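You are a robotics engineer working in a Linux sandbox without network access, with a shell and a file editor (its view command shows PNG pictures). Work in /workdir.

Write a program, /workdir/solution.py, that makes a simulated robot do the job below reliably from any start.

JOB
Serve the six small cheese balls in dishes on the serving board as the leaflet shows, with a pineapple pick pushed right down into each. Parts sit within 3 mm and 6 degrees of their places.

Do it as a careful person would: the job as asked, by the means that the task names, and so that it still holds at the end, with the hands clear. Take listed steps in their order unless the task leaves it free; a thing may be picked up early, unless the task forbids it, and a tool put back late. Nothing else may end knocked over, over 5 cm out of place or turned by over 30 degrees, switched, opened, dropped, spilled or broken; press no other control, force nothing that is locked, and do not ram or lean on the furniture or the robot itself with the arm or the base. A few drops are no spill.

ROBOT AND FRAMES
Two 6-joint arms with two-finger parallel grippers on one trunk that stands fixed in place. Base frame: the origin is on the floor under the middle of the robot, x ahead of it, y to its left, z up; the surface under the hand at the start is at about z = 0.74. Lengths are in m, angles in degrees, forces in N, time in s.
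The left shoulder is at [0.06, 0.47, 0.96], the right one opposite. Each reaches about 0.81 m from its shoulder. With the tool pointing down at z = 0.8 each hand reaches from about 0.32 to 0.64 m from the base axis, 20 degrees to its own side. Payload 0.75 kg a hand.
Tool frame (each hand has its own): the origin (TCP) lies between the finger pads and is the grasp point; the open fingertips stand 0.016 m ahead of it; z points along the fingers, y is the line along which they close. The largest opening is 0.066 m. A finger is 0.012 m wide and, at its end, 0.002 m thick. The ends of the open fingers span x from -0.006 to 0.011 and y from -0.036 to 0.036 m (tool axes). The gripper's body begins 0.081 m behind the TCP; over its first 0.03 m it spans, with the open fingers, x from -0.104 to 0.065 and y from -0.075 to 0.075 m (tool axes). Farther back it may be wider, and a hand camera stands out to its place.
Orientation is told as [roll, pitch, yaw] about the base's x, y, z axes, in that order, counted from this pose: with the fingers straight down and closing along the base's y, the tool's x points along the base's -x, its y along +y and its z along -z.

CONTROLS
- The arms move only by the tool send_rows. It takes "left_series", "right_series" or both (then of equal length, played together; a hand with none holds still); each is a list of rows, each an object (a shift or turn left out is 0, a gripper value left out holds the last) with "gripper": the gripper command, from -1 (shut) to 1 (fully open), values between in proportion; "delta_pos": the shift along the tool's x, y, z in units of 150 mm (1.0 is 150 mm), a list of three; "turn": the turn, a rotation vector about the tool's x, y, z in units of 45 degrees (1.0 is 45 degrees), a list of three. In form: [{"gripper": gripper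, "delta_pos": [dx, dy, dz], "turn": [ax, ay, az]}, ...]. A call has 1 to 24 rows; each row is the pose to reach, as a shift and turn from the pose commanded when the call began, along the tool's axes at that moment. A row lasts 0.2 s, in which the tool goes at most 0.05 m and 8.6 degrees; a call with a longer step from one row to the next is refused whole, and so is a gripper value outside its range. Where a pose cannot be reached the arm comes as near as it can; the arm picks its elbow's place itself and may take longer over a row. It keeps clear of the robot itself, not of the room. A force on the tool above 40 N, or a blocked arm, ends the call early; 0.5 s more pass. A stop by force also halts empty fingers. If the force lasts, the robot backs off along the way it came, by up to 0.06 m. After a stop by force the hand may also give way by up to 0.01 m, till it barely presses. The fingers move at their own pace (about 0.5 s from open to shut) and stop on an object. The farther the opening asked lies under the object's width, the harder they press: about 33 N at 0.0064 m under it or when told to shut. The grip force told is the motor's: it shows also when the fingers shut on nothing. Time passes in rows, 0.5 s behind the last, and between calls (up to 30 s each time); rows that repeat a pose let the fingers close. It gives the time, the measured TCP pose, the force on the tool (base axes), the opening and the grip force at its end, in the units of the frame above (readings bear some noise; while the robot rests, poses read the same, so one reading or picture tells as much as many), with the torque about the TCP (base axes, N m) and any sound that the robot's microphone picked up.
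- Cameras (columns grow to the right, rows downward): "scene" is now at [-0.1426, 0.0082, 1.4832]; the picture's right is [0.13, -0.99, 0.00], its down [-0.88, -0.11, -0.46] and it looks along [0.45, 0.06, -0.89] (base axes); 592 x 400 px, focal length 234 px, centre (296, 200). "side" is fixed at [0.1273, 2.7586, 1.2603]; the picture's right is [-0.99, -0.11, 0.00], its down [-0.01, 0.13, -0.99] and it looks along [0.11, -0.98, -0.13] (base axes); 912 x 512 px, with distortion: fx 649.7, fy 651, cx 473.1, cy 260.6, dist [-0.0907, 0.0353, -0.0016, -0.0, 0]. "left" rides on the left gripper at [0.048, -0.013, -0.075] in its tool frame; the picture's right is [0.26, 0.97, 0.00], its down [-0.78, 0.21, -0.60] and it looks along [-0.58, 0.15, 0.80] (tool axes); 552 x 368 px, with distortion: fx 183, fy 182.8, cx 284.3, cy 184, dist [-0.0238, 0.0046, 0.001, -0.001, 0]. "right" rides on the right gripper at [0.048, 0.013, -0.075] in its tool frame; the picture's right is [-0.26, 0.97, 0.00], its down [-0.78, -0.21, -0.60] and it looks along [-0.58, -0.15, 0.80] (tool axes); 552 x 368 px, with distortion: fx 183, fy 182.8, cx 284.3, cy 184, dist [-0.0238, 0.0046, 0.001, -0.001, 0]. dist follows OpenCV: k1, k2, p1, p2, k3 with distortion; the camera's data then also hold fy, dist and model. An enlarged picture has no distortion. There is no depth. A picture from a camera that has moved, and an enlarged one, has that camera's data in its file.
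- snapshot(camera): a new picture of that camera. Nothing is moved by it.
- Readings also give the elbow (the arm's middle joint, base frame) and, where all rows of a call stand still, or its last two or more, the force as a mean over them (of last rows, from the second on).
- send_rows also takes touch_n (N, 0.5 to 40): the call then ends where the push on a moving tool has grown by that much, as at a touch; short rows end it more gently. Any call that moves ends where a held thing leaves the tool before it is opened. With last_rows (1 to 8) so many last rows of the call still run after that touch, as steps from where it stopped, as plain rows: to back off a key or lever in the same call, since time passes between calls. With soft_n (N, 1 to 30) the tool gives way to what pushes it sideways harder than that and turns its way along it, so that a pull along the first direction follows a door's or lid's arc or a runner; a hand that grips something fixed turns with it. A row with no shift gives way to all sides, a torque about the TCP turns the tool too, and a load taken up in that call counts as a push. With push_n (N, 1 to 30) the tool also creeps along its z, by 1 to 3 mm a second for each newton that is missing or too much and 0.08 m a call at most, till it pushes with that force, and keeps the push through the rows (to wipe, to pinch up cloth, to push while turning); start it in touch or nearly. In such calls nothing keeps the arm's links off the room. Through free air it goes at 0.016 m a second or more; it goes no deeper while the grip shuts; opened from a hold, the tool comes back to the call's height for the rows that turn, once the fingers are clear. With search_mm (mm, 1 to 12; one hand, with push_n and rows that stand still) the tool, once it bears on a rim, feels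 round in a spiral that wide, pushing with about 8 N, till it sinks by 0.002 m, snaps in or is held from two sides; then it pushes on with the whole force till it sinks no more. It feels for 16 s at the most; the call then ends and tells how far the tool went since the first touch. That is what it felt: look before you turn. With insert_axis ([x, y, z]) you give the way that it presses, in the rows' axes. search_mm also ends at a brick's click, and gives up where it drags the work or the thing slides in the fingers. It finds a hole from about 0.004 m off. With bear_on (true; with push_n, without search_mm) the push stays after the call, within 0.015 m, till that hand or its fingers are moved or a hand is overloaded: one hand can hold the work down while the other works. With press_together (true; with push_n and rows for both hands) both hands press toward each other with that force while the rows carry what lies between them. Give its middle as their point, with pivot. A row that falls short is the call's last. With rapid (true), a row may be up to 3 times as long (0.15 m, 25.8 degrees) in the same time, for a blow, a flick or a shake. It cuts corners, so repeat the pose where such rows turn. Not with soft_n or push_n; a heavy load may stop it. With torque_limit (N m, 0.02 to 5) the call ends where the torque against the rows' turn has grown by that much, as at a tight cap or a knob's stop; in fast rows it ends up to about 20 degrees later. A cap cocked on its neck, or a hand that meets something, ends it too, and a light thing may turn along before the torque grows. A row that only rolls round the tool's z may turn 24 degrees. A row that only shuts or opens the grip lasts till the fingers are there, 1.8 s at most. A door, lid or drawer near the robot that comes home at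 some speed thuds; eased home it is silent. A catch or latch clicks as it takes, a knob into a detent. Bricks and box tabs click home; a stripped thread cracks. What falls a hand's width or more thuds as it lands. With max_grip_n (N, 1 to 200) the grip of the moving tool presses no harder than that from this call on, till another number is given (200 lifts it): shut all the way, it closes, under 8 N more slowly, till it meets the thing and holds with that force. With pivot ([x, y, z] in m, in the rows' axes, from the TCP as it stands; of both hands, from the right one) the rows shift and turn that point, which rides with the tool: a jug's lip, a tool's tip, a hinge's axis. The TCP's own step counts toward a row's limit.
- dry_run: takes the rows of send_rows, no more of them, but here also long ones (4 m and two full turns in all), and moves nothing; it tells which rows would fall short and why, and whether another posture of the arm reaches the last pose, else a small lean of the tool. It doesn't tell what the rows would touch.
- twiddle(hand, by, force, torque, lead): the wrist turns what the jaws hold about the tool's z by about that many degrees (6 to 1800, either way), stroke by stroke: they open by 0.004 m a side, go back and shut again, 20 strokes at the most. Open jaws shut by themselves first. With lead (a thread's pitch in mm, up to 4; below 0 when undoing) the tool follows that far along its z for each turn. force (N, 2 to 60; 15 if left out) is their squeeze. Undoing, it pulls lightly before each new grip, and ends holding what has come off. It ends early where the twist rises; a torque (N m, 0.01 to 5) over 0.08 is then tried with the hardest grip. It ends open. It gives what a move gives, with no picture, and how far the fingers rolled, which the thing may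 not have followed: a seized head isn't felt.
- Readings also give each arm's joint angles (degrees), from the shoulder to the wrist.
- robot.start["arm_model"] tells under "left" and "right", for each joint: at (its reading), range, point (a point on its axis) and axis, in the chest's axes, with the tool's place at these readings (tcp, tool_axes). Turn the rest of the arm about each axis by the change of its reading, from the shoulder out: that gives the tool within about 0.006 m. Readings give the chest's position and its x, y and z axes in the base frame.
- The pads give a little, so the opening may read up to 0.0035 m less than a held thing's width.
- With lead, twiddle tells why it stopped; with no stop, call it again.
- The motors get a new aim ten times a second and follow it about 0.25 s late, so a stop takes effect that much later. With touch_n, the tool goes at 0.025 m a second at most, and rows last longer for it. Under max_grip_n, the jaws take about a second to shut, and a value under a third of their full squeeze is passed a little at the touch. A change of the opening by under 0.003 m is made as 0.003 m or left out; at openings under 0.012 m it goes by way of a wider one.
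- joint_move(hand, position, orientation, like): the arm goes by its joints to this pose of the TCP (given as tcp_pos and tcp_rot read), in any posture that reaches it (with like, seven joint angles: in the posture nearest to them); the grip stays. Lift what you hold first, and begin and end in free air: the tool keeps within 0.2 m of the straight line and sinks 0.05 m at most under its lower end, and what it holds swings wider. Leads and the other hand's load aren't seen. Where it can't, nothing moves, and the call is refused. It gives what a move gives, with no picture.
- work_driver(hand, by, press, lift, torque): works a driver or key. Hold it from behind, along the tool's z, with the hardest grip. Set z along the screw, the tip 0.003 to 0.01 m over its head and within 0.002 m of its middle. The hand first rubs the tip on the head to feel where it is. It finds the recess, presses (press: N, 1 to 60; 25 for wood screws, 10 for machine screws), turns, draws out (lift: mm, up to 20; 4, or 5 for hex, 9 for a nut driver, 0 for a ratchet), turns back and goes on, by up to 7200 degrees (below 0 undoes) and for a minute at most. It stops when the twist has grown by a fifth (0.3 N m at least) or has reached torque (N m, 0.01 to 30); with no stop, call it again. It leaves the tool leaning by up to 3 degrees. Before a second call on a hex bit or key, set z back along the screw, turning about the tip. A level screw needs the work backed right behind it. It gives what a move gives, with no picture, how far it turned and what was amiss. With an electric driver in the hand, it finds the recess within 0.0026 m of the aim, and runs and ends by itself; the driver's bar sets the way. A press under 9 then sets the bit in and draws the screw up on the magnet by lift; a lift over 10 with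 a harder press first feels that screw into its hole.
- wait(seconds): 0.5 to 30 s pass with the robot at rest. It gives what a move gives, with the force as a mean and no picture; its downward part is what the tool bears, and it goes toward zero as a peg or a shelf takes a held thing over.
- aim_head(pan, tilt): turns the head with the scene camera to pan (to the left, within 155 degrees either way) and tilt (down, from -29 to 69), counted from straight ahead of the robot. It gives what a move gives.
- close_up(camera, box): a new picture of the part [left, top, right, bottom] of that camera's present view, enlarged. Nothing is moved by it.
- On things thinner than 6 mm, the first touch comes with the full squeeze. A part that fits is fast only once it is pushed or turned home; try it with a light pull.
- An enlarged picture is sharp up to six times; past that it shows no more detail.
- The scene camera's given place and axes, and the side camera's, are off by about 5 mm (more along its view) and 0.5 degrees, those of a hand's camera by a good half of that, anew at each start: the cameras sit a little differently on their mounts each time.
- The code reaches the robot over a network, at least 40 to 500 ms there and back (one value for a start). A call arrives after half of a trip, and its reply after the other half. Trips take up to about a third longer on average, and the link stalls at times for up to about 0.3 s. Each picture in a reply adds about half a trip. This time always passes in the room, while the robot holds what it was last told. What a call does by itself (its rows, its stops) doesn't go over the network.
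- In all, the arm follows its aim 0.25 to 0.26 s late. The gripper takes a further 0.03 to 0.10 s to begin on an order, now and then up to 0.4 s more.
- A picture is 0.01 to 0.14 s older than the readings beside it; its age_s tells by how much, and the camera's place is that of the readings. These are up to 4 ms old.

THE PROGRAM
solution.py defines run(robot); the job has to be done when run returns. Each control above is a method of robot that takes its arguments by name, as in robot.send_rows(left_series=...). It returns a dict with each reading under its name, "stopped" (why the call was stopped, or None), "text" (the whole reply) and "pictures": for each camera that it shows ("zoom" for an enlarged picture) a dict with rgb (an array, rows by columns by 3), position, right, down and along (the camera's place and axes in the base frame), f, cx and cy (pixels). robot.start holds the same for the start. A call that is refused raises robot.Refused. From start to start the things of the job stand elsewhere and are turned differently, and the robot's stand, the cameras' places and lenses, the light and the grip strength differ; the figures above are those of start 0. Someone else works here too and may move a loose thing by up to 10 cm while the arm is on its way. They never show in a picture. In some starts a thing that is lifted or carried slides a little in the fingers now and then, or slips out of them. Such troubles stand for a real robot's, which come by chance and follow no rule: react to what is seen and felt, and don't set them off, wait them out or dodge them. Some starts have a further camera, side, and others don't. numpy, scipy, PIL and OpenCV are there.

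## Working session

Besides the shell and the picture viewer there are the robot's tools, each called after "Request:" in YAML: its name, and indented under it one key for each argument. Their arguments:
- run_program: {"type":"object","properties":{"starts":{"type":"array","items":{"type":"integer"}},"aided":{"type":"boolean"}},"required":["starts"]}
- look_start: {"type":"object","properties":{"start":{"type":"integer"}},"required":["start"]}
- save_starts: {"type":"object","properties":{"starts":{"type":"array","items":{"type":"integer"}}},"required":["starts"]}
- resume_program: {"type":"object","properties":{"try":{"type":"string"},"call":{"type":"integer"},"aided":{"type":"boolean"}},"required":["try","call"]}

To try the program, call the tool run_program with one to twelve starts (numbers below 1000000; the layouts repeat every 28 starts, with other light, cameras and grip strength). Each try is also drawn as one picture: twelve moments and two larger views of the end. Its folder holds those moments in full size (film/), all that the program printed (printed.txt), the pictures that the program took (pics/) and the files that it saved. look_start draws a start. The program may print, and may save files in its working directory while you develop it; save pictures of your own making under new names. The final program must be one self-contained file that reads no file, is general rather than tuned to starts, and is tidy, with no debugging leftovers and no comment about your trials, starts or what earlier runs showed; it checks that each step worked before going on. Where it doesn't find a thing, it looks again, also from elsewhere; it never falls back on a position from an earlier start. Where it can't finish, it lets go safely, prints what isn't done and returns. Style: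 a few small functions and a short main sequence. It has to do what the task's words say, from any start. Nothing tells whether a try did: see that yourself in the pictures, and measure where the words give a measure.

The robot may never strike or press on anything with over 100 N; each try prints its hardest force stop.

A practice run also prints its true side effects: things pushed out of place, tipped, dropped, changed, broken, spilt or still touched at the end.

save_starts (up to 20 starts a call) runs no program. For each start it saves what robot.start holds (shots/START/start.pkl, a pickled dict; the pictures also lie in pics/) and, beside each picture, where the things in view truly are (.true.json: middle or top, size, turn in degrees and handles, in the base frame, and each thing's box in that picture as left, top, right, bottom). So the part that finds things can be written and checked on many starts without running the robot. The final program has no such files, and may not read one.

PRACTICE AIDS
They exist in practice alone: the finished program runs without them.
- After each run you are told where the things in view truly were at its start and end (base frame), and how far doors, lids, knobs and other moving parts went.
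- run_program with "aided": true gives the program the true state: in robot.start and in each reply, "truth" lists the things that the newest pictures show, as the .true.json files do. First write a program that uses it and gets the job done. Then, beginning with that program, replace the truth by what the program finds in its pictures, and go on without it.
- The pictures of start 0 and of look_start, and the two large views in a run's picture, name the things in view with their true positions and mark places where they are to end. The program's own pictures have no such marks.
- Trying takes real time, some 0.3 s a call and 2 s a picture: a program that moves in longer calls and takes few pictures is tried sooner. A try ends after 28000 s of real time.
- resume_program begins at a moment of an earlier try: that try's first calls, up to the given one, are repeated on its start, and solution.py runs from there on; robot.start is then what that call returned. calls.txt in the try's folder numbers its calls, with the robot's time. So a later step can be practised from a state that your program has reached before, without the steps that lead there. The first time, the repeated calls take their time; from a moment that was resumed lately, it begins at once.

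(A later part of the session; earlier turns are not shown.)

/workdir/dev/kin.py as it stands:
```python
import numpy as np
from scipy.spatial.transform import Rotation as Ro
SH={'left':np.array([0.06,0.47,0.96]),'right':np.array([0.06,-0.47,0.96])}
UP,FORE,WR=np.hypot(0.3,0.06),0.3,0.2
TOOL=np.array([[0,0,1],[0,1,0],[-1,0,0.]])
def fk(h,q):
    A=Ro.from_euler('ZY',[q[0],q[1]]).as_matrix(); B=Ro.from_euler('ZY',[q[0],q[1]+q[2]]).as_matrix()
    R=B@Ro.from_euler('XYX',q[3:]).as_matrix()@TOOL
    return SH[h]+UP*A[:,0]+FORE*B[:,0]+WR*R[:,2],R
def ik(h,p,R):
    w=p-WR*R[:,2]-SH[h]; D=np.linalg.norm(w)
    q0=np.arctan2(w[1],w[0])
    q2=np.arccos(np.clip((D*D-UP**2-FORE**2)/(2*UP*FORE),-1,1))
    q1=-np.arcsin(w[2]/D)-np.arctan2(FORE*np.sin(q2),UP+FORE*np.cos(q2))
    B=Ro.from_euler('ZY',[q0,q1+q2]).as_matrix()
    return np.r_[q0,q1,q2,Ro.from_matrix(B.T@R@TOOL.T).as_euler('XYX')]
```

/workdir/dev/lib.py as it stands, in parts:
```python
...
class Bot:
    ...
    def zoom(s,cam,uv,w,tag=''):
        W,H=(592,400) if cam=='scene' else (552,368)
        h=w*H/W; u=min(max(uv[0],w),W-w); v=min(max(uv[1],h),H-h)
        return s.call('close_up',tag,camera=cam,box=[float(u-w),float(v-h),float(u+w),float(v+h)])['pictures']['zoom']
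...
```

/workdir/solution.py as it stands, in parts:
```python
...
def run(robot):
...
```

```bash
cd /workdir; ls; ls dev runs; cat dev/arm.py
```

```text
dev
pics
runs
shots
solution.py
start0
dev:
__pycache__
arm.py
bfit.py
kin.py
lf.py
lib.py
mont.py
plot.py
reach.py
tab.py
vis.py

runs:
002_start1
004_start0
005_start0
006_start0
006_start2
006_start5
007_start0
008_start0
009_start0
009_start2
010_start2
011_start2
012_start2
013_start110
013_start35
013_start37
013_start48
013_start69
013_start89
import numpy as np, cv2
from scipy.spatial.transform import Rotation
UP = np.array([0, 0, 1.0])
SHOULDER = {"left": np.array([0.06, 0.47, 0.96]), "right": np.array([0.06, -0.47, 0.96])}
UPPER, FORE, HAND = np.hypot(0.3, 0.06), 0.3, 0.2
DOWN = np.diag([-1.0, 1, -1])
WRIST_TO_TOOL = np.array([[0, 0, 1.0], [0, 1, 0], [-1, 0, 0]])
SAG, BAND = np.radians([0, 1.25, 0.45]), np.radians([0.12, 0.65, 0.5])
def turn(v): return Rotation.from_rotvec(v).as_matrix()
def turn_of(m): return Rotation.from_matrix(m).as_rotvec()
def euler(order, angles): return Rotation.from_euler(order, angles).as_matrix()
def attitude(yaw, lean): return euler("ZY", [yaw, -lean]) @ DOWN
def forward(side, q):
    upper, fore = euler("ZY", q[:2]), euler("ZY", [q[0], q[1] + q[2]])
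    axes = fore @ euler("XYX", q[3:]) @ WRIST_TO_TOOL
    return SHOULDER[side] + UPPER * upper[:, 0] + FORE * fore[:, 0] + HAND * axes[:, 2], axes
def inverse(side, place, axes):
    wrist = place - HAND * axes[:, 2] - SHOULDER[side]
    span, swing = np.linalg.norm(wrist), np.arctan2(wrist[1], wrist[0])
    elbow = np.arccos(np.clip((span**2 - UPPER**2 - FORE**2) / (2 * UPPER * FORE), -1, 1))
    lift = -np.arcsin(wrist[2] / span) - np.arctan2(FORE * np.sin(elbow), UPPER + FORE * np.cos(elbow))
    rest = euler("ZY", [swing, lift + elbow]).T @ axes @ WRIST_TO_TOOL.T
    return np.r_[swing, lift, elbow, Rotation.from_matrix(rest).as_euler("XYX")]

class Arm:
    def __init__(self, robot, side):
        self.robot, self.side = robot, side
        self.offsets = np.zeros(6)
        self.edges = np.array([SAG + BAND, SAG - BAND])
        self.wrist_lag = np.zeros(3)
        self.note(robot.start)
        self.aim = forward(side, self.q)
    def note(self, reply):
        self.reply = reply
        axes = euler("xyz", np.radians(reply[self.side + "_tcp_rot"])) @ DOWN
        self.q = inverse(self.side, np.array(reply[self.side + "_tcp_pos"]), axes)
        self.place, self.axes = forward(self.side, self.q + self.offsets)
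        self.width = reply[self.side + "_grip_width"]
    def jump(self, place, axes):
        self.note(self.robot.joint_move(hand=self.side, position=[float(v) for v in place], orientation=Rotation.from_matrix(axes @ DOWN).as_euler("xyz", degrees=True).tolist()))
        self.aim = (np.array(place, float), axes)
    def send(self, poses, grip=None, **options):
        place, axes = self.aim
        rows = [{"delta_pos": (axes.T @ (p - place) / 0.15).tolist(), "turn": (np.degrees(turn_of(axes.T @ a)) / 45).tolist()} for p, a in poses]
        if grip is not None: rows[0]["gripper"] = float(grip)
        self.note(self.robot.send_rows(**{self.side + "_series": rows}, **options))
        self.aim = poses[-1]
    def step(self, place, axes, pace=0.025, learn=True, **options):
        shift, spin = place - self.place, turn_of(self.axes.T @ axes)
        count = int(np.clip(np.ceil(1.5 * max(np.linalg.norm(shift) / pace, np.linalg.norm(spin) / 0.11)), 1, 22))
        t = np.arange(count + 1) / count
        path = np.array([inverse(self.side, self.place + u * shift, self.axes @ turn(u * spin)) - self.offsets for u in t * t * (3 - 2 * t)])
        rates = np.diff(path[:, :3], axis=0)
        moving = np.abs(rates).sum(0) > np.radians([0.025, 0.03, 0.04])
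        lags = np.where(moving, np.where(rates > 0, self.edges[1], self.edges[0]), self.edges.mean(0))
        aims = path - np.c_[np.r_[lags[:1], lags], np.tile(self.wrist_lag, (count + 1, 1))]
        self.send([forward(self.side, q) for q in aims], **options)
        if learn:
            miss = self.q - path[-1]
            for j in np.flatnonzero(moving):
                k = int(rates[-1, j] > 0)
                self.edges[k, j] += 0.6 * miss[j]
                self.edges[1 - k, j] += 0.25 * miss[j]
            self.wrist_lag += 0.3 * miss[3:]
    def go(self, place, axes, within=0.0007, tries=6, **options):
        for k in range(tries):
            near = np.linalg.norm(turn_of(self.axes.T @ axes)) < np.radians(0.8)
            if near and np.linalg.norm(place - self.place) < within: break
            self.step(place, self.axes if near else axes, **options)
        return k
    def grip(self, width, force=None, rows=1):
        self.send([self.aim] * rows, grip=width / 0.033 - 1, **({"max_grip_n": force} if force else {}))
```

```bash
cd /workdir; cat solution.py; cat dev/lib.py; cat dev/vis.py; cat dev/bfit.py; cat dev/mont.py; cat runs/013_start35/out.txt; ls runs/013_start35 runs/013_start35/pics
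```

```text
import sys; sys.path.insert(0,'/workdir/dev')
from lib import Rec,things,px
from arm import *
A=np.array
def run(robot):
    sys.stdout=open('out.txt','w',buffering=1)
    r=Rec(robot)
    L,R=Arm(r,'left'),Arm(r,'right')
    L.jump([0.3,0.47,1.05],attitude(0,0)); R.jump([0.3,-0.42,1.05],attitude(0,0))
    r.aim_head(pan=0,tilt=50)
    c=r.close_up(camera='scene',box=[0,0,592,400])['pictures']['zoom']; print({k:v for k,v in c.items() if k!='rgb'})
    c=robot.snapshot(camera='scene')['pictures']['scene']; print(c['f'])
    for x in (0.33,0.68):
      for y in (0.4,0.02,-0.36):
        u,v=px(c,[x,y,0.76]); w=c['f']*0.23/np.dot(A([x,y,.76])-c['position'],c['along'])
        r.close_up(camera='scene',box=[u-w,v-w*.676,u+w,v+w*.676])
    for a,s in ((L,1),(R,-1)):
        a.go(A([0.42,s*0.28,0.98]),attitude(0,-0.2),within=.01)
        r.close_up(camera=a.side,box=[0,0,552,368])
        r.close_up(camera=a.side,box=[190,95,370,215])
    if abs(robot.start['head pan, tilt'][0]+14.3)<20 and things(robot.start,'board')[0]['centre'][1]<-0.02:
      for yaw,lean in ((0,0),(-90,0),(0,20),(-50,20),(0,-20)):
        o=attitude(np.radians(yaw),np.radians(lean))
        rows=[{'delta_pos':(L.aim[1].T@(A([x,0.2,0.766])-L.aim[0])/.15).tolist(),'turn':(np.degrees(turn_of(L.aim[1].T@o))/45).tolist()} for x in (0.34,0.32,0.3,0.28,0.26,0.24,0.22,0.2,0.18)]
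        print(yaw,lean,r.dry_run(left_series=rows)['text'][:700])
    r.save()
import numpy as np, pickle, time
from scipy.spatial.transform import Rotation as Ro
R0=np.diag([-1.,1,-1])
def rot(rpy): return Ro.from_euler('xyz',rpy,degrees=True).as_matrix()@R0
def rpy(R): return Ro.from_matrix(R@R0).as_euler('xyz',degrees=True)
def ori(yaw,tilt=0): return Ro.from_euler('z',yaw,degrees=True).as_matrix()@Ro.from_euler('y',-tilt,degrees=True).as_matrix()@R0
def px(c,p):
    d=np.array(p)-c['position']; z=d@c['along']
    return np.array([c['cx']+c['f']*(d@c['right'])/z, c['cy']+c['f']*(d@c['down'])/z])
class Bot:
    def __init__(s,robot):
        s.r=robot; s.last=robot.start; s.log=[]; s.cmd={}
    def call(s,name,tag='',**k):
        r=getattr(s.r,name)(**k); s.last=r if 'left_tcp_pos' in r else s.last
        s.log.append((name,tag,k,r)); return r
    def pose(s,h): return np.array(s.last[h+'_tcp_pos']),rot(s.last[h+'_tcp_rot'])
    def rel(s,h,dp,dR=None,grip=None,step=0.04,hold=0,**k):
        p,R=s.pose(h)
        d=R.T@np.array(dp,float); w=np.zeros(3) if dR is None else R.T@Ro.from_matrix(dR).as_rotvec(degrees=True)
        n=int(min(24-hold,max(1,np.ceil(np.linalg.norm(d)/step),np.ceil(np.linalg.norm(w)/7))))
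        rows=[{'delta_pos':list(map(float,d*(i+1)/n/0.15)),'turn':list(map(float,w*(i+1)/n/45))} for i in range(n)]
        rows+=[dict(rows[-1]) for _ in range(hold)]
        if grip is not None: rows[0]['gripper']=grip
        return s.call('send_rows',**{h+'_series':rows},**k)
    def goto(s,h,p,R,it=1,**k):
        for i in range(it):
            p0,Rm=s.pose(h)
            r=s.rel(h,np.array(p)-p0,R@Rm.T,**k)
        return r
    def snap(s,cam,tag=''): return s.call('snapshot',tag,camera=cam)['pictures'][cam]
    def zoom(s,cam,uv,w,tag=''):
        W,H=(592,400) if cam=='scene' else (552,368)
        h=w*H/W; u=min(max(uv[0],w),W-w); v=min(max(uv[1],h),H-h)
        return s.call('close_up',tag,camera=cam,box=[float(u-w),float(v-h),float(u+w),float(v+h)])['pictures']['zoom']
    def save(s): pickle.dump(s.log,open('log.pkl','wb'))
    def show(s,h,t=''):
        l=s.last; print(t,l['time'],l[h+'_tcp_pos'],l[h+'_tcp_rot'],'F',l[h+'_wrist_force'],'w',l[h+'_grip_width'],l[h+'_grip_force'],l['stopped'])
def things(r,name): return [t for t in r['truth'] if name in t['name']]
from kin import *
class Bot2(Bot):
    def jm(s,h,p,R):
        r=s.call('joint_move',hand=h,position=list(map(float,p)),orientation=list(map(float,rpy(R)))); s.cmd[h]=(np.array(p,float),R); r['cmd']=(h,)+s.cmd[h]; return r
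    def path(s,h,poses,grip=None,**k):
        p0,R0_=s.cmd[h]
        rows=[{'delta_pos':list(map(float,R0_.T@(p-p0)/0.15)),'turn':list(map(float,Ro.from_matrix(R0_.T@R).as_rotvec(degrees=True)/45))} for p,R in poses]
        if grip is not None: rows[0]['gripper']=grip
        r=s.call('send_rows',**{h+'_series':rows},**k); s.cmd[h]=poses[-1]; r['cmd']=(h,)+tuple(s.cmd[h]); return r
    def line(s,h,p,R,step=0.04,hold=0,**k):
        p0,R0_=s.cmd[h]; p=np.array(p,float); w=Ro.from_matrix(R0_.T@R).as_rotvec()
        n=int(min(24-hold,max(1,np.ceil(np.linalg.norm(p-p0)/step),np.ceil(np.linalg.norm(w)/0.12))))
        P=[(p0+(p-p0)*(i+1)/n,R0_@Ro.from_rotvec(w*(i+1)/n).as_matrix()) for i in range(n)]
        return s.path(h,P+[P[-1]]*hold,**k)
class Rec:
    def __init__(s,robot): s._r=robot; s.start=robot.start; s.Refused=robot.Refused; s.log=[]
    def __getattr__(s,n):
        def f(**k):
            r=getattr(s._r,n)(**k); s.log.append((n,k,{a:b for a,b in r.items() if a!='pictures'})); return r
        return f
    def save(s): pickle.dump(s.log,open('log.pkl','wb'))
import numpy as np, cv2, json
def load(path):
    c=json.load(open(path[:-4]+'.json')); c={k:(np.array(v) if isinstance(v,list) else v) for k,v in c.items()}
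    c['rgb']=cv2.imread(path)[:,:,::-1].copy(); return c
def proj(c,P):
    d=np.asarray(P,float)-c['position']; z=d@c['along']; x=d@c['right']/z; y=d@c['down']/z
    if 'dist' in c:
        k1,k2,p1,p2,k3=c['dist']; r2=x*x+y*y; g=1+k1*r2+k2*r2*r2+k3*r2**3
        x,y=x*g+2*p1*x*y+p2*(r2+2*x*x), y*g+p1*(r2+2*y*y)+2*p2*x*y
    return np.stack([c['cx']+c['f']*x,c['cy']+c.get('fy',c['f'])*y],-1)
def rect(c,o,ex,ey,w,h,res):
    X,Y=np.meshgrid((np.arange(w)-w/2)*res,(np.arange(h)-h/2)*res)
    P=np.array(o)+X[...,None]*np.array(ex)+Y[...,None]*np.array(ey)
    uv=proj(c,P).astype(np.float32)
    return cv2.remap(c['rgb'],uv[...,0],uv[...,1],cv2.INTER_CUBIC)
def grid(im,step):
    im=im.copy(); h,w=im.shape[:2]
    for x in np.arange(w/2%step,w,step): im[::4,int(x)]=(0,255,255)
    for y in np.arange(h/2%step,h,step): im[int(y),::4]=(0,255,255)
    return im
from vis import *
from scipy.spatial.transform import Rotation as Ro
from scipy.ndimage import map_coordinates
REC=np.array([[x,y,0] for y in (0.038,-0.038) for x in (-0.078,0,0.078)])
def circle(c,r,n):
    a=np.arange(n)*2*np.pi/n; N=np.c_[np.cos(a),np.sin(a),0*a]; return c+r*N,N
def board_model(rr=0.0213):
    P=[];N=[]
    for c in REC:
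        p,n=circle(c,rr,40); P.append(p);N.append(n)
    for s in (1,-1):
        x=np.linspace(-.12,.12,50); P.append(np.c_[x,0*x+s*.08,0*x]); N.append(np.tile([0,s,0],(50,1)))
        y=np.linspace(-.075,.075,32); y=y[abs(y)>0.022] if s>0 else y; P.append(np.c_[0*y+s*.125,y,0*y]); N.append(np.tile([s,0,0],(len(y),1)))
    return np.vstack(P),np.vstack(N).astype(float)
def moved(c,x,about):
    R=Ro.from_rotvec(x[3:]).as_matrix(); d=dict(c)
    d['position']=about+R@(c['position']-about)+x[:3]
    for k in ('right','down','along'): d[k]=R@c[k]
    return d
def grads(c,sig):
    L=np.log(cv2.GaussianBlur(c['rgb'].astype(np.float32),(0,0),sig)+8)
    return cv2.Sobel(L,cv2.CV_32F,1,0)/8,cv2.Sobel(L,cv2.CV_32F,0,1)/8
def samp(im,uv): 
    uv=uv.astype(np.float32); sh=uv.shape[:-1]
    o=cv2.remap(im,uv[...,0].reshape(sh[0],-1),uv[...,1].reshape(sh[0],-1),cv2.INTER_LINEAR); return o.reshape(sh+im.shape[2:])
def normals(c,P,N):
    T=np.cross([0,0,1],N); uv=proj(c,P); t=proj(c,P+1e-4*T)-uv; n=np.stack([t[...,1],-t[...,0]],-1); return uv,n/np.linalg.norm(n,axis=-1,keepdims=True)
def fit(c,P,N,about,x0=None,coarse=True):
    x=np.zeros(6) if x0 is None else x0.copy()
    ok=(cv2.erode((cv2.GaussianBlur(c['rgb'].astype(np.float32),(0,0),1.5)@np.array([1,0,-1.],np.float32)>14).astype(np.uint8),np.ones((5,5)))).astype(np.float32)
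    if coarse:
        gx,gy=grads(c,1.2); gx*=ok[...,None]; gy*=ok[...,None]; best=(-1,)
        for a in np.radians(np.arange(-8,8.1,2)):
          for dz in (-.012,0,.012):
            base=moved(c,np.r_[0,0,dz,0,0,a],about); uv,n=normals(base,P,N)
            for b1 in np.radians(np.arange(-7,7.1,0.6)):
                C=[moved(base,np.r_[0,0,0,b1,b2,0],about) for b2 in np.radians(np.arange(-7,7.1,0.6))]
                U=np.array([proj(k,P[::2]) for k in C])
                g=np.abs((samp(gx,U)*n[::2,0,None]+samp(gy,U)*n[::2,1,None]).mean(-1)); sc=np.minimum(g,0.05).sum(1); j=sc.argmax()
                if sc[j]>best[0]: best=(sc[j],np.r_[0,0,dz,(Ro.from_rotvec([b1,np.radians(-7+0.6*j),0])*Ro.from_rotvec([0,0,a])).as_rotvec()])
        x=best[1]
    gx,gy=grads(c,0.7); gx*=ok[...,None]; gy*=ok[...,None]
    for L in (6,6,4,4,3,2,2,1.5,1.5):
        k=moved(c,x,about); uv,n=normals(k,P,N); t=np.linspace(-L,L,25)
        U=uv[:,None]+t[None,:,None]*n[:,None]
        g=np.linalg.norm(samp(gx,U)*n[:,None,0,None]+samp(gy,U)*n[:,None,1,None],axis=-1)
        j=g.argmax(1); gm=g.max(1); good=(gm>0.03)&(j>0)&(j<24)&((P-k['position'])@k['along']>0.03)
        tgt=uv+t[j][:,None]*n
        for it in range(4):
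            u0=proj(moved(c,x,about),P); r=((tgt-u0)*n).sum(1)
            J=np.stack([((proj(moved(c,x+e*1e-5,about),P)-u0)*n).sum(1)/1e-5 for e in np.eye(6)],1)
            w=good/(1+(r/(L/4))**2)**2
            Pr=np.diag([1/.01**2]*3+[1/.07**2]*3)
            x=x+np.linalg.solve(J.T@(J*w[:,None])+Pr,J.T@(w*r)-Pr@x)
    return x,w.sum(),proj(moved(c,x,about),P),w
import sys,cv2,numpy as np
# mont.py out cols scale files...
out=sys.argv[1]; cols=int(sys.argv[2]); sc=float(sys.argv[3]); fs=sys.argv[4:]
ims=[cv2.imread(f) for f in fs]
ims=[cv2.resize(i,None,fx=sc,fy=sc,interpolation=cv2.INTER_CUBIC if sc>1 else cv2.INTER_AREA) for i in ims]
h=max(i.shape[0] for i in ims); w=max(i.shape[1] for i in ims)
rows=(len(ims)+cols-1)//cols
M=np.zeros((rows*h,cols*w,3),np.uint8)
for k,i in enumerate(ims):
    i=i.copy(); cv2.putText(i,'/'.join(fs[k].split('/')[-3:]).replace('pics/','')[-30:],(3,12),0,0.4,(0,255,255),1)
    M[(k//cols)*h:(k//cols)*h+i.shape[0],(k%cols)*w:(k%cols)*w+i.shape[1]]=i
cv2.imwrite(out,M)
{'position': array([-1.2780e-01, -1.0000e-04,  1.4993e+00]), 'right': array([-0.0013, -1.    ,  0.    ]), 'down': array([-0.7664,  0.001 , -0.6423]), 'along': array([ 0.6423, -0.0008, -0.7664]), 'f': 240.5, 'cx': 296.0, 'cy': 200.0, 'age_s': 0.043}
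240.5
0 0 left hand would fall short: row 7, 8, 9 (row 7: the arm would meet the robot's body; short by 0.014 m and 0.0 degrees; no clear posture reaches the last pose from here)
-90 0 left hand would fall short: row 7, 8, 9 (row 7: the arm would meet the robot's body; short by 0.017 m and 0.0 degrees; no clear posture reaches the last pose from here)
0 20 left hand would fall short: row 5, 6, 7, 8, 9 (row 5: the arm would meet the robot's body; short by 0.007 m and 0.0 degrees; no clear posture reaches the last pose from here)
-50 20 left hand would fall short: row 6, 7, 8, 9 (row 6: the arm would meet the robot's body; short by 0.022 m and 0.0 degrees; no clear posture reaches the last pose from here)
0 -20 left hand would fall short: row 9 (row 9: the arm would meet the robot's body; short by 0.01 m and 0.0 degrees; no clear posture reaches the last pose from here)
runs/013_start35:
calls.txt
film
film.png
log.pkl
out.txt
pics
printed.txt
solution.py

runs/013_start35/pics:
000_left.json
000_left.png
000_right.json
000_right.png
000_scene.json
000_scene.png
000_side.json
000_side.png
005_zoom.json
005_zoom.png
006_scene.json
006_scene.png
007_zoom.json
007_zoom.png
008_zoom.json
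008_zoom.png
009_zoom.json
009_zoom.png
010_zoom.json
010_zoom.png
011_zoom.json
011_zoom.png
012_zoom.json
012_zoom.png
016_zoom.json
016_zoom.png
017_zoom.json
017_zoom.png
020_zoom.json
020_zoom.png
021_zoom.json
021_zoom.png
```

```bash
cd /workdir; python dev/mont.py pics/m.png 2 1 runs/013_start*/pics/005_zoom.png; d=runs/013_start35/pics; python dev/mont.py pics/m2.png 3 1 $d/007_zoom.png $d/008_zoom.png $d/009_zoom.png $d/010_zoom.png $d/011_zoom.png $d/012_zoom.png $d/016_zoom.png $d/017_zoom.png $d/020_zoom.png
```

```text
(no output)
```

View /workdir/pics/m.png

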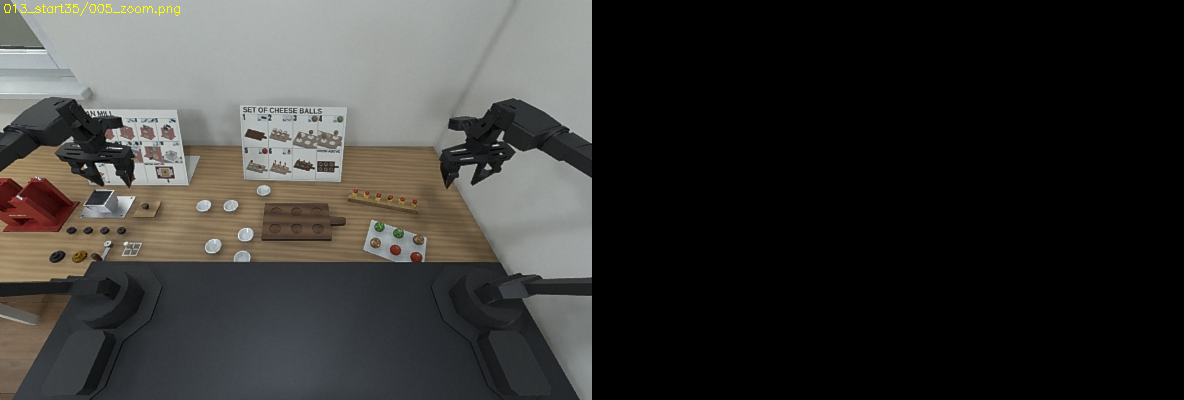

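View /workdir/pics/m2.png

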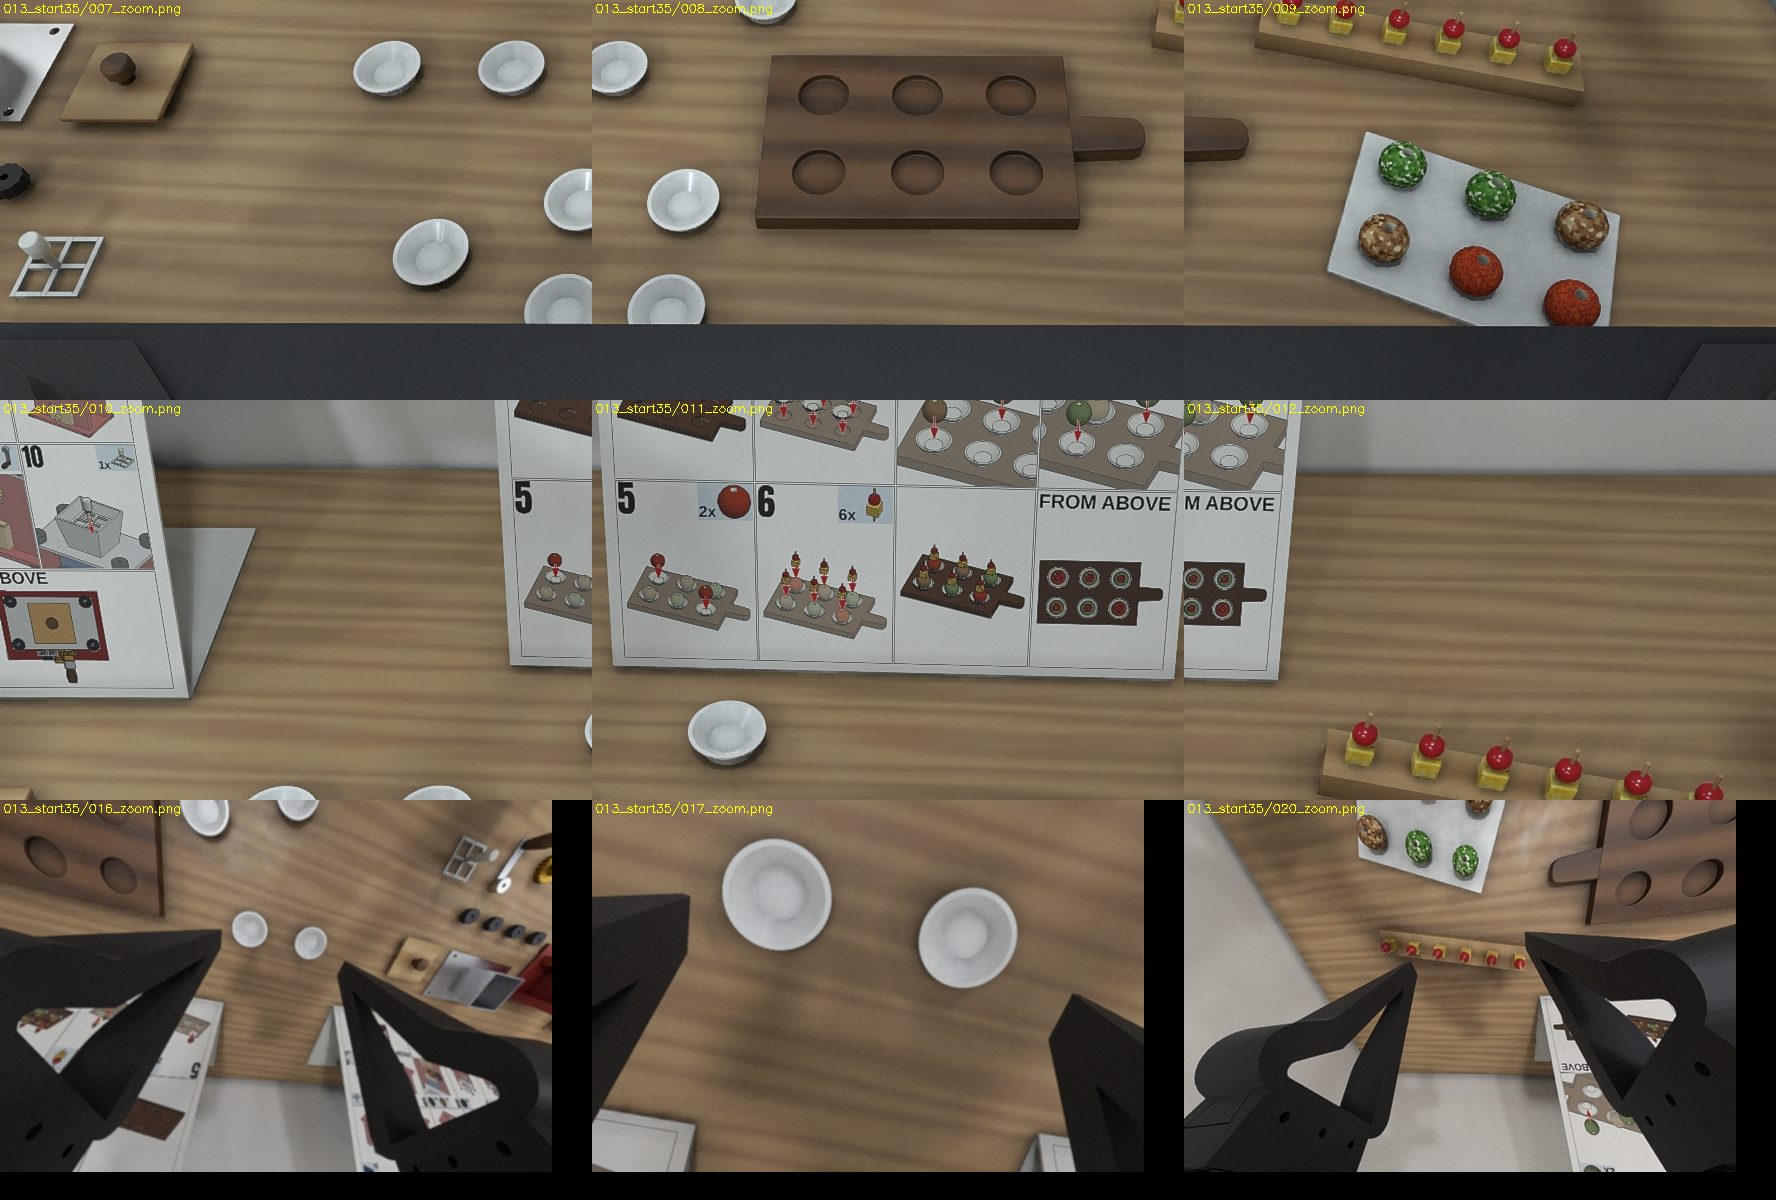

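```bash
cd /workdir; for s in 48 69 89 110 37; do ls runs/013_start$s/pics | grep zoom.png | tr '\n' ' '; echo; done; python - <<'E'
import glob,subprocess
fs=[sorted(glob.glob(f'runs/013_start{s}/pics/*zoom.png'))[0] for s in (48,69,89,110,37,35)]
subprocess.run(['python','dev/mont.py','pics/m.png','3','1']+fs)
E
cat dev/tab.py; cat shots/0/pics/*scene.true.json | head -c 2500
```

```text
004_zoom.png 006_zoom.png 007_zoom.png 008_zoom.png 009_zoom.png 010_zoom.png 011_zoom.png 015_zoom.png 016_zoom.png 018_zoom.png 019_zoom.png 
004_zoom.png 006_zoom.png 007_zoom.png 008_zoom.png 009_zoom.png 010_zoom.png 011_zoom.png 015_zoom.png 016_zoom.png 018_zoom.png 019_zoom.png 
004_zoom.png 007_zoom.png 008_zoom.png 009_zoom.png 010_zoom.png 011_zoom.png 012_zoom.png 015_zoom.png 016_zoom.png 018_zoom.png 019_zoom.png 
004_zoom.png 006_zoom.png 007_zoom.png 008_zoom.png 009_zoom.png 010_zoom.png 011_zoom.png 014_zoom.png 015_zoom.png 018_zoom.png 019_zoom.png 
004_zoom.png 006_zoom.png 007_zoom.png 008_zoom.png 009_zoom.png 010_zoom.png 011_zoom.png 015_zoom.png 016_zoom.png 018_zoom.png 019_zoom.png 
import json,glob,pickle,os
for s in range(28):
    if not os.path.exists(f'shots/{s}'): continue
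    T={}
    for f in glob.glob(f'shots/{s}/pics/*.true.json'):
        for t in json.load(open(f))['things']:
            T[(t['name'],tuple(t['centre']))]=t
    d=pickle.load(open(f'shots/{s}/start.pkl','rb'))
    print('==',s,list(d['pictures']),d['left_tcp_pos'],d['right_tcp_pos'],d['head pan, tilt'],d['pictures']['scene']['f'],d['pictures']['left']['f'], d['pictures']['left']['rgb'].shape)
    names=sorted(set(k[0] for k in T))
    for n in names:
        L=[t for k,t in T.items() if k[0]==n]
        print('  ',n,L[0]['size'],L[0]['foot_top_z'],[(t['centre'][0],t['centre'][1]) for t in L], L[0]['yaw'])
{"time_s": 0.0, "things": [{"name": "serving board", "centre": [0.341, 0.031, 0.749], "size": [0.31, 0.16, 0.018], "yaw": -96.0, "tilt": 0, "foot_top_z": [0.74, 0.758], "box": [259, 149, 347, 199]}, {"name": "tasting dish", "centre": [0.263, 0.339, 0.749], "size": [0.055, 0.055, 0.018], "yaw": -157.0, "tilt": 0, "foot_top_z": [0.74, 0.758], "box": [211, 175, 226, 189]}, {"name": "pecan cheese ball", "centre": [0.304, -0.242, 0.762], "size": [0.037, 0.037, 0.032], "yaw": -88.0, "tilt": 0, "foot_top_z": [0.746, 0.778], "box": [376, 184, 387, 195]}, {"name": "tasting dish", "centre": [0.313, 0.243, 0.749], "size": [0.055, 0.055, 0.018], "yaw": -76.0, "tilt": 0, "foot_top_z": [0.74, 0.758], "box": [240, 167, 255, 180]}, {"name": "chive cheese ball", "centre": [0.376, -0.239, 0.762], "size": [0.037, 0.037, 0.032], "yaw": -88.0, "tilt": 0, "foot_top_z": [0.746, 0.778], "box": [374, 167, 385, 177]}, {"name": "tasting dish", "centre": [0.444, 0.366, 0.749], "size": [0.055, 0.055, 0.018], "yaw": 106.0, "tilt": 0, "foot_top_z": [0.74, 0.758], "box": [221, 139, 232, 149]}, {"name": "paprika cheese ball", "centre": [0.306, -0.31, 0.762], "size": [0.037, 0.037, 0.032], "yaw": -88.0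, "tilt": 0, "foot_top_z": [0.746, 0.778], "box": [395, 186, 406, 196]}, {"name": "tasting dish", "centre": [0.408, 0.241, 0.749], "size": [0.055, 0.055, 0.018], "yaw": -96.0, "tilt": 0, "foot_top_z": [0.74, 0.758], "box": [247, 147, 261, 159]}, {"name": "paprika cheese ball", "centre": [0.309, -0.378, 0.762], "size": [0.037, 0.037, 0.032], "yaw": -88.0, "tilt": 0, "foot_top_z": [0.746, 0.778], "box": [414, 187, 426, 198]}, {"name": "tasting dish", "centre": [0.659, 0.32, 0.749], "size": [0.055, 0.055, 0.018], "yaw": 166.0, "tilt": 0, "foot_top_z": [0.74, 0.758], "box": [241, 101, 254, 107]}, {"name": "pecan cheese ball", "centre": [0.381, -0.375, 0.762], "size": [0.037, 0.037, 0.032], "yaw": -88.0, "tilt": 0, "foot_top_z": [0.746, 0.778], "box": [411, 170, 423, 180]}, {"name": "tasting dish", "centre": [0.547, 0.132, 0.749], "size": [0.055, 0.055, 0.018], "yaw": -150.0, "tilt": 0, "foot_top_z": [0.74, 0.758], "box": [280, 124, 293, 135]}, {"name": "chive cheese ball", "centre": [0.378, -0.307, 0.762], "size": [0.037, 0.037, 0.032], "yaw": -88.0, "tilt": 0, "foot_top_z": [0.746, 0.778], "box": [393, 169, 404, 179]}, {"name": "pineapple pick", "centre": [0.496, -0.225, 0.775], "size": [0.018, 0.018, 0.061], "yaw": -100.0, "tilt": 0, "foot_top_z": [0.745, 0.806], "box": [373, 138, 379, 148]}, {
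```

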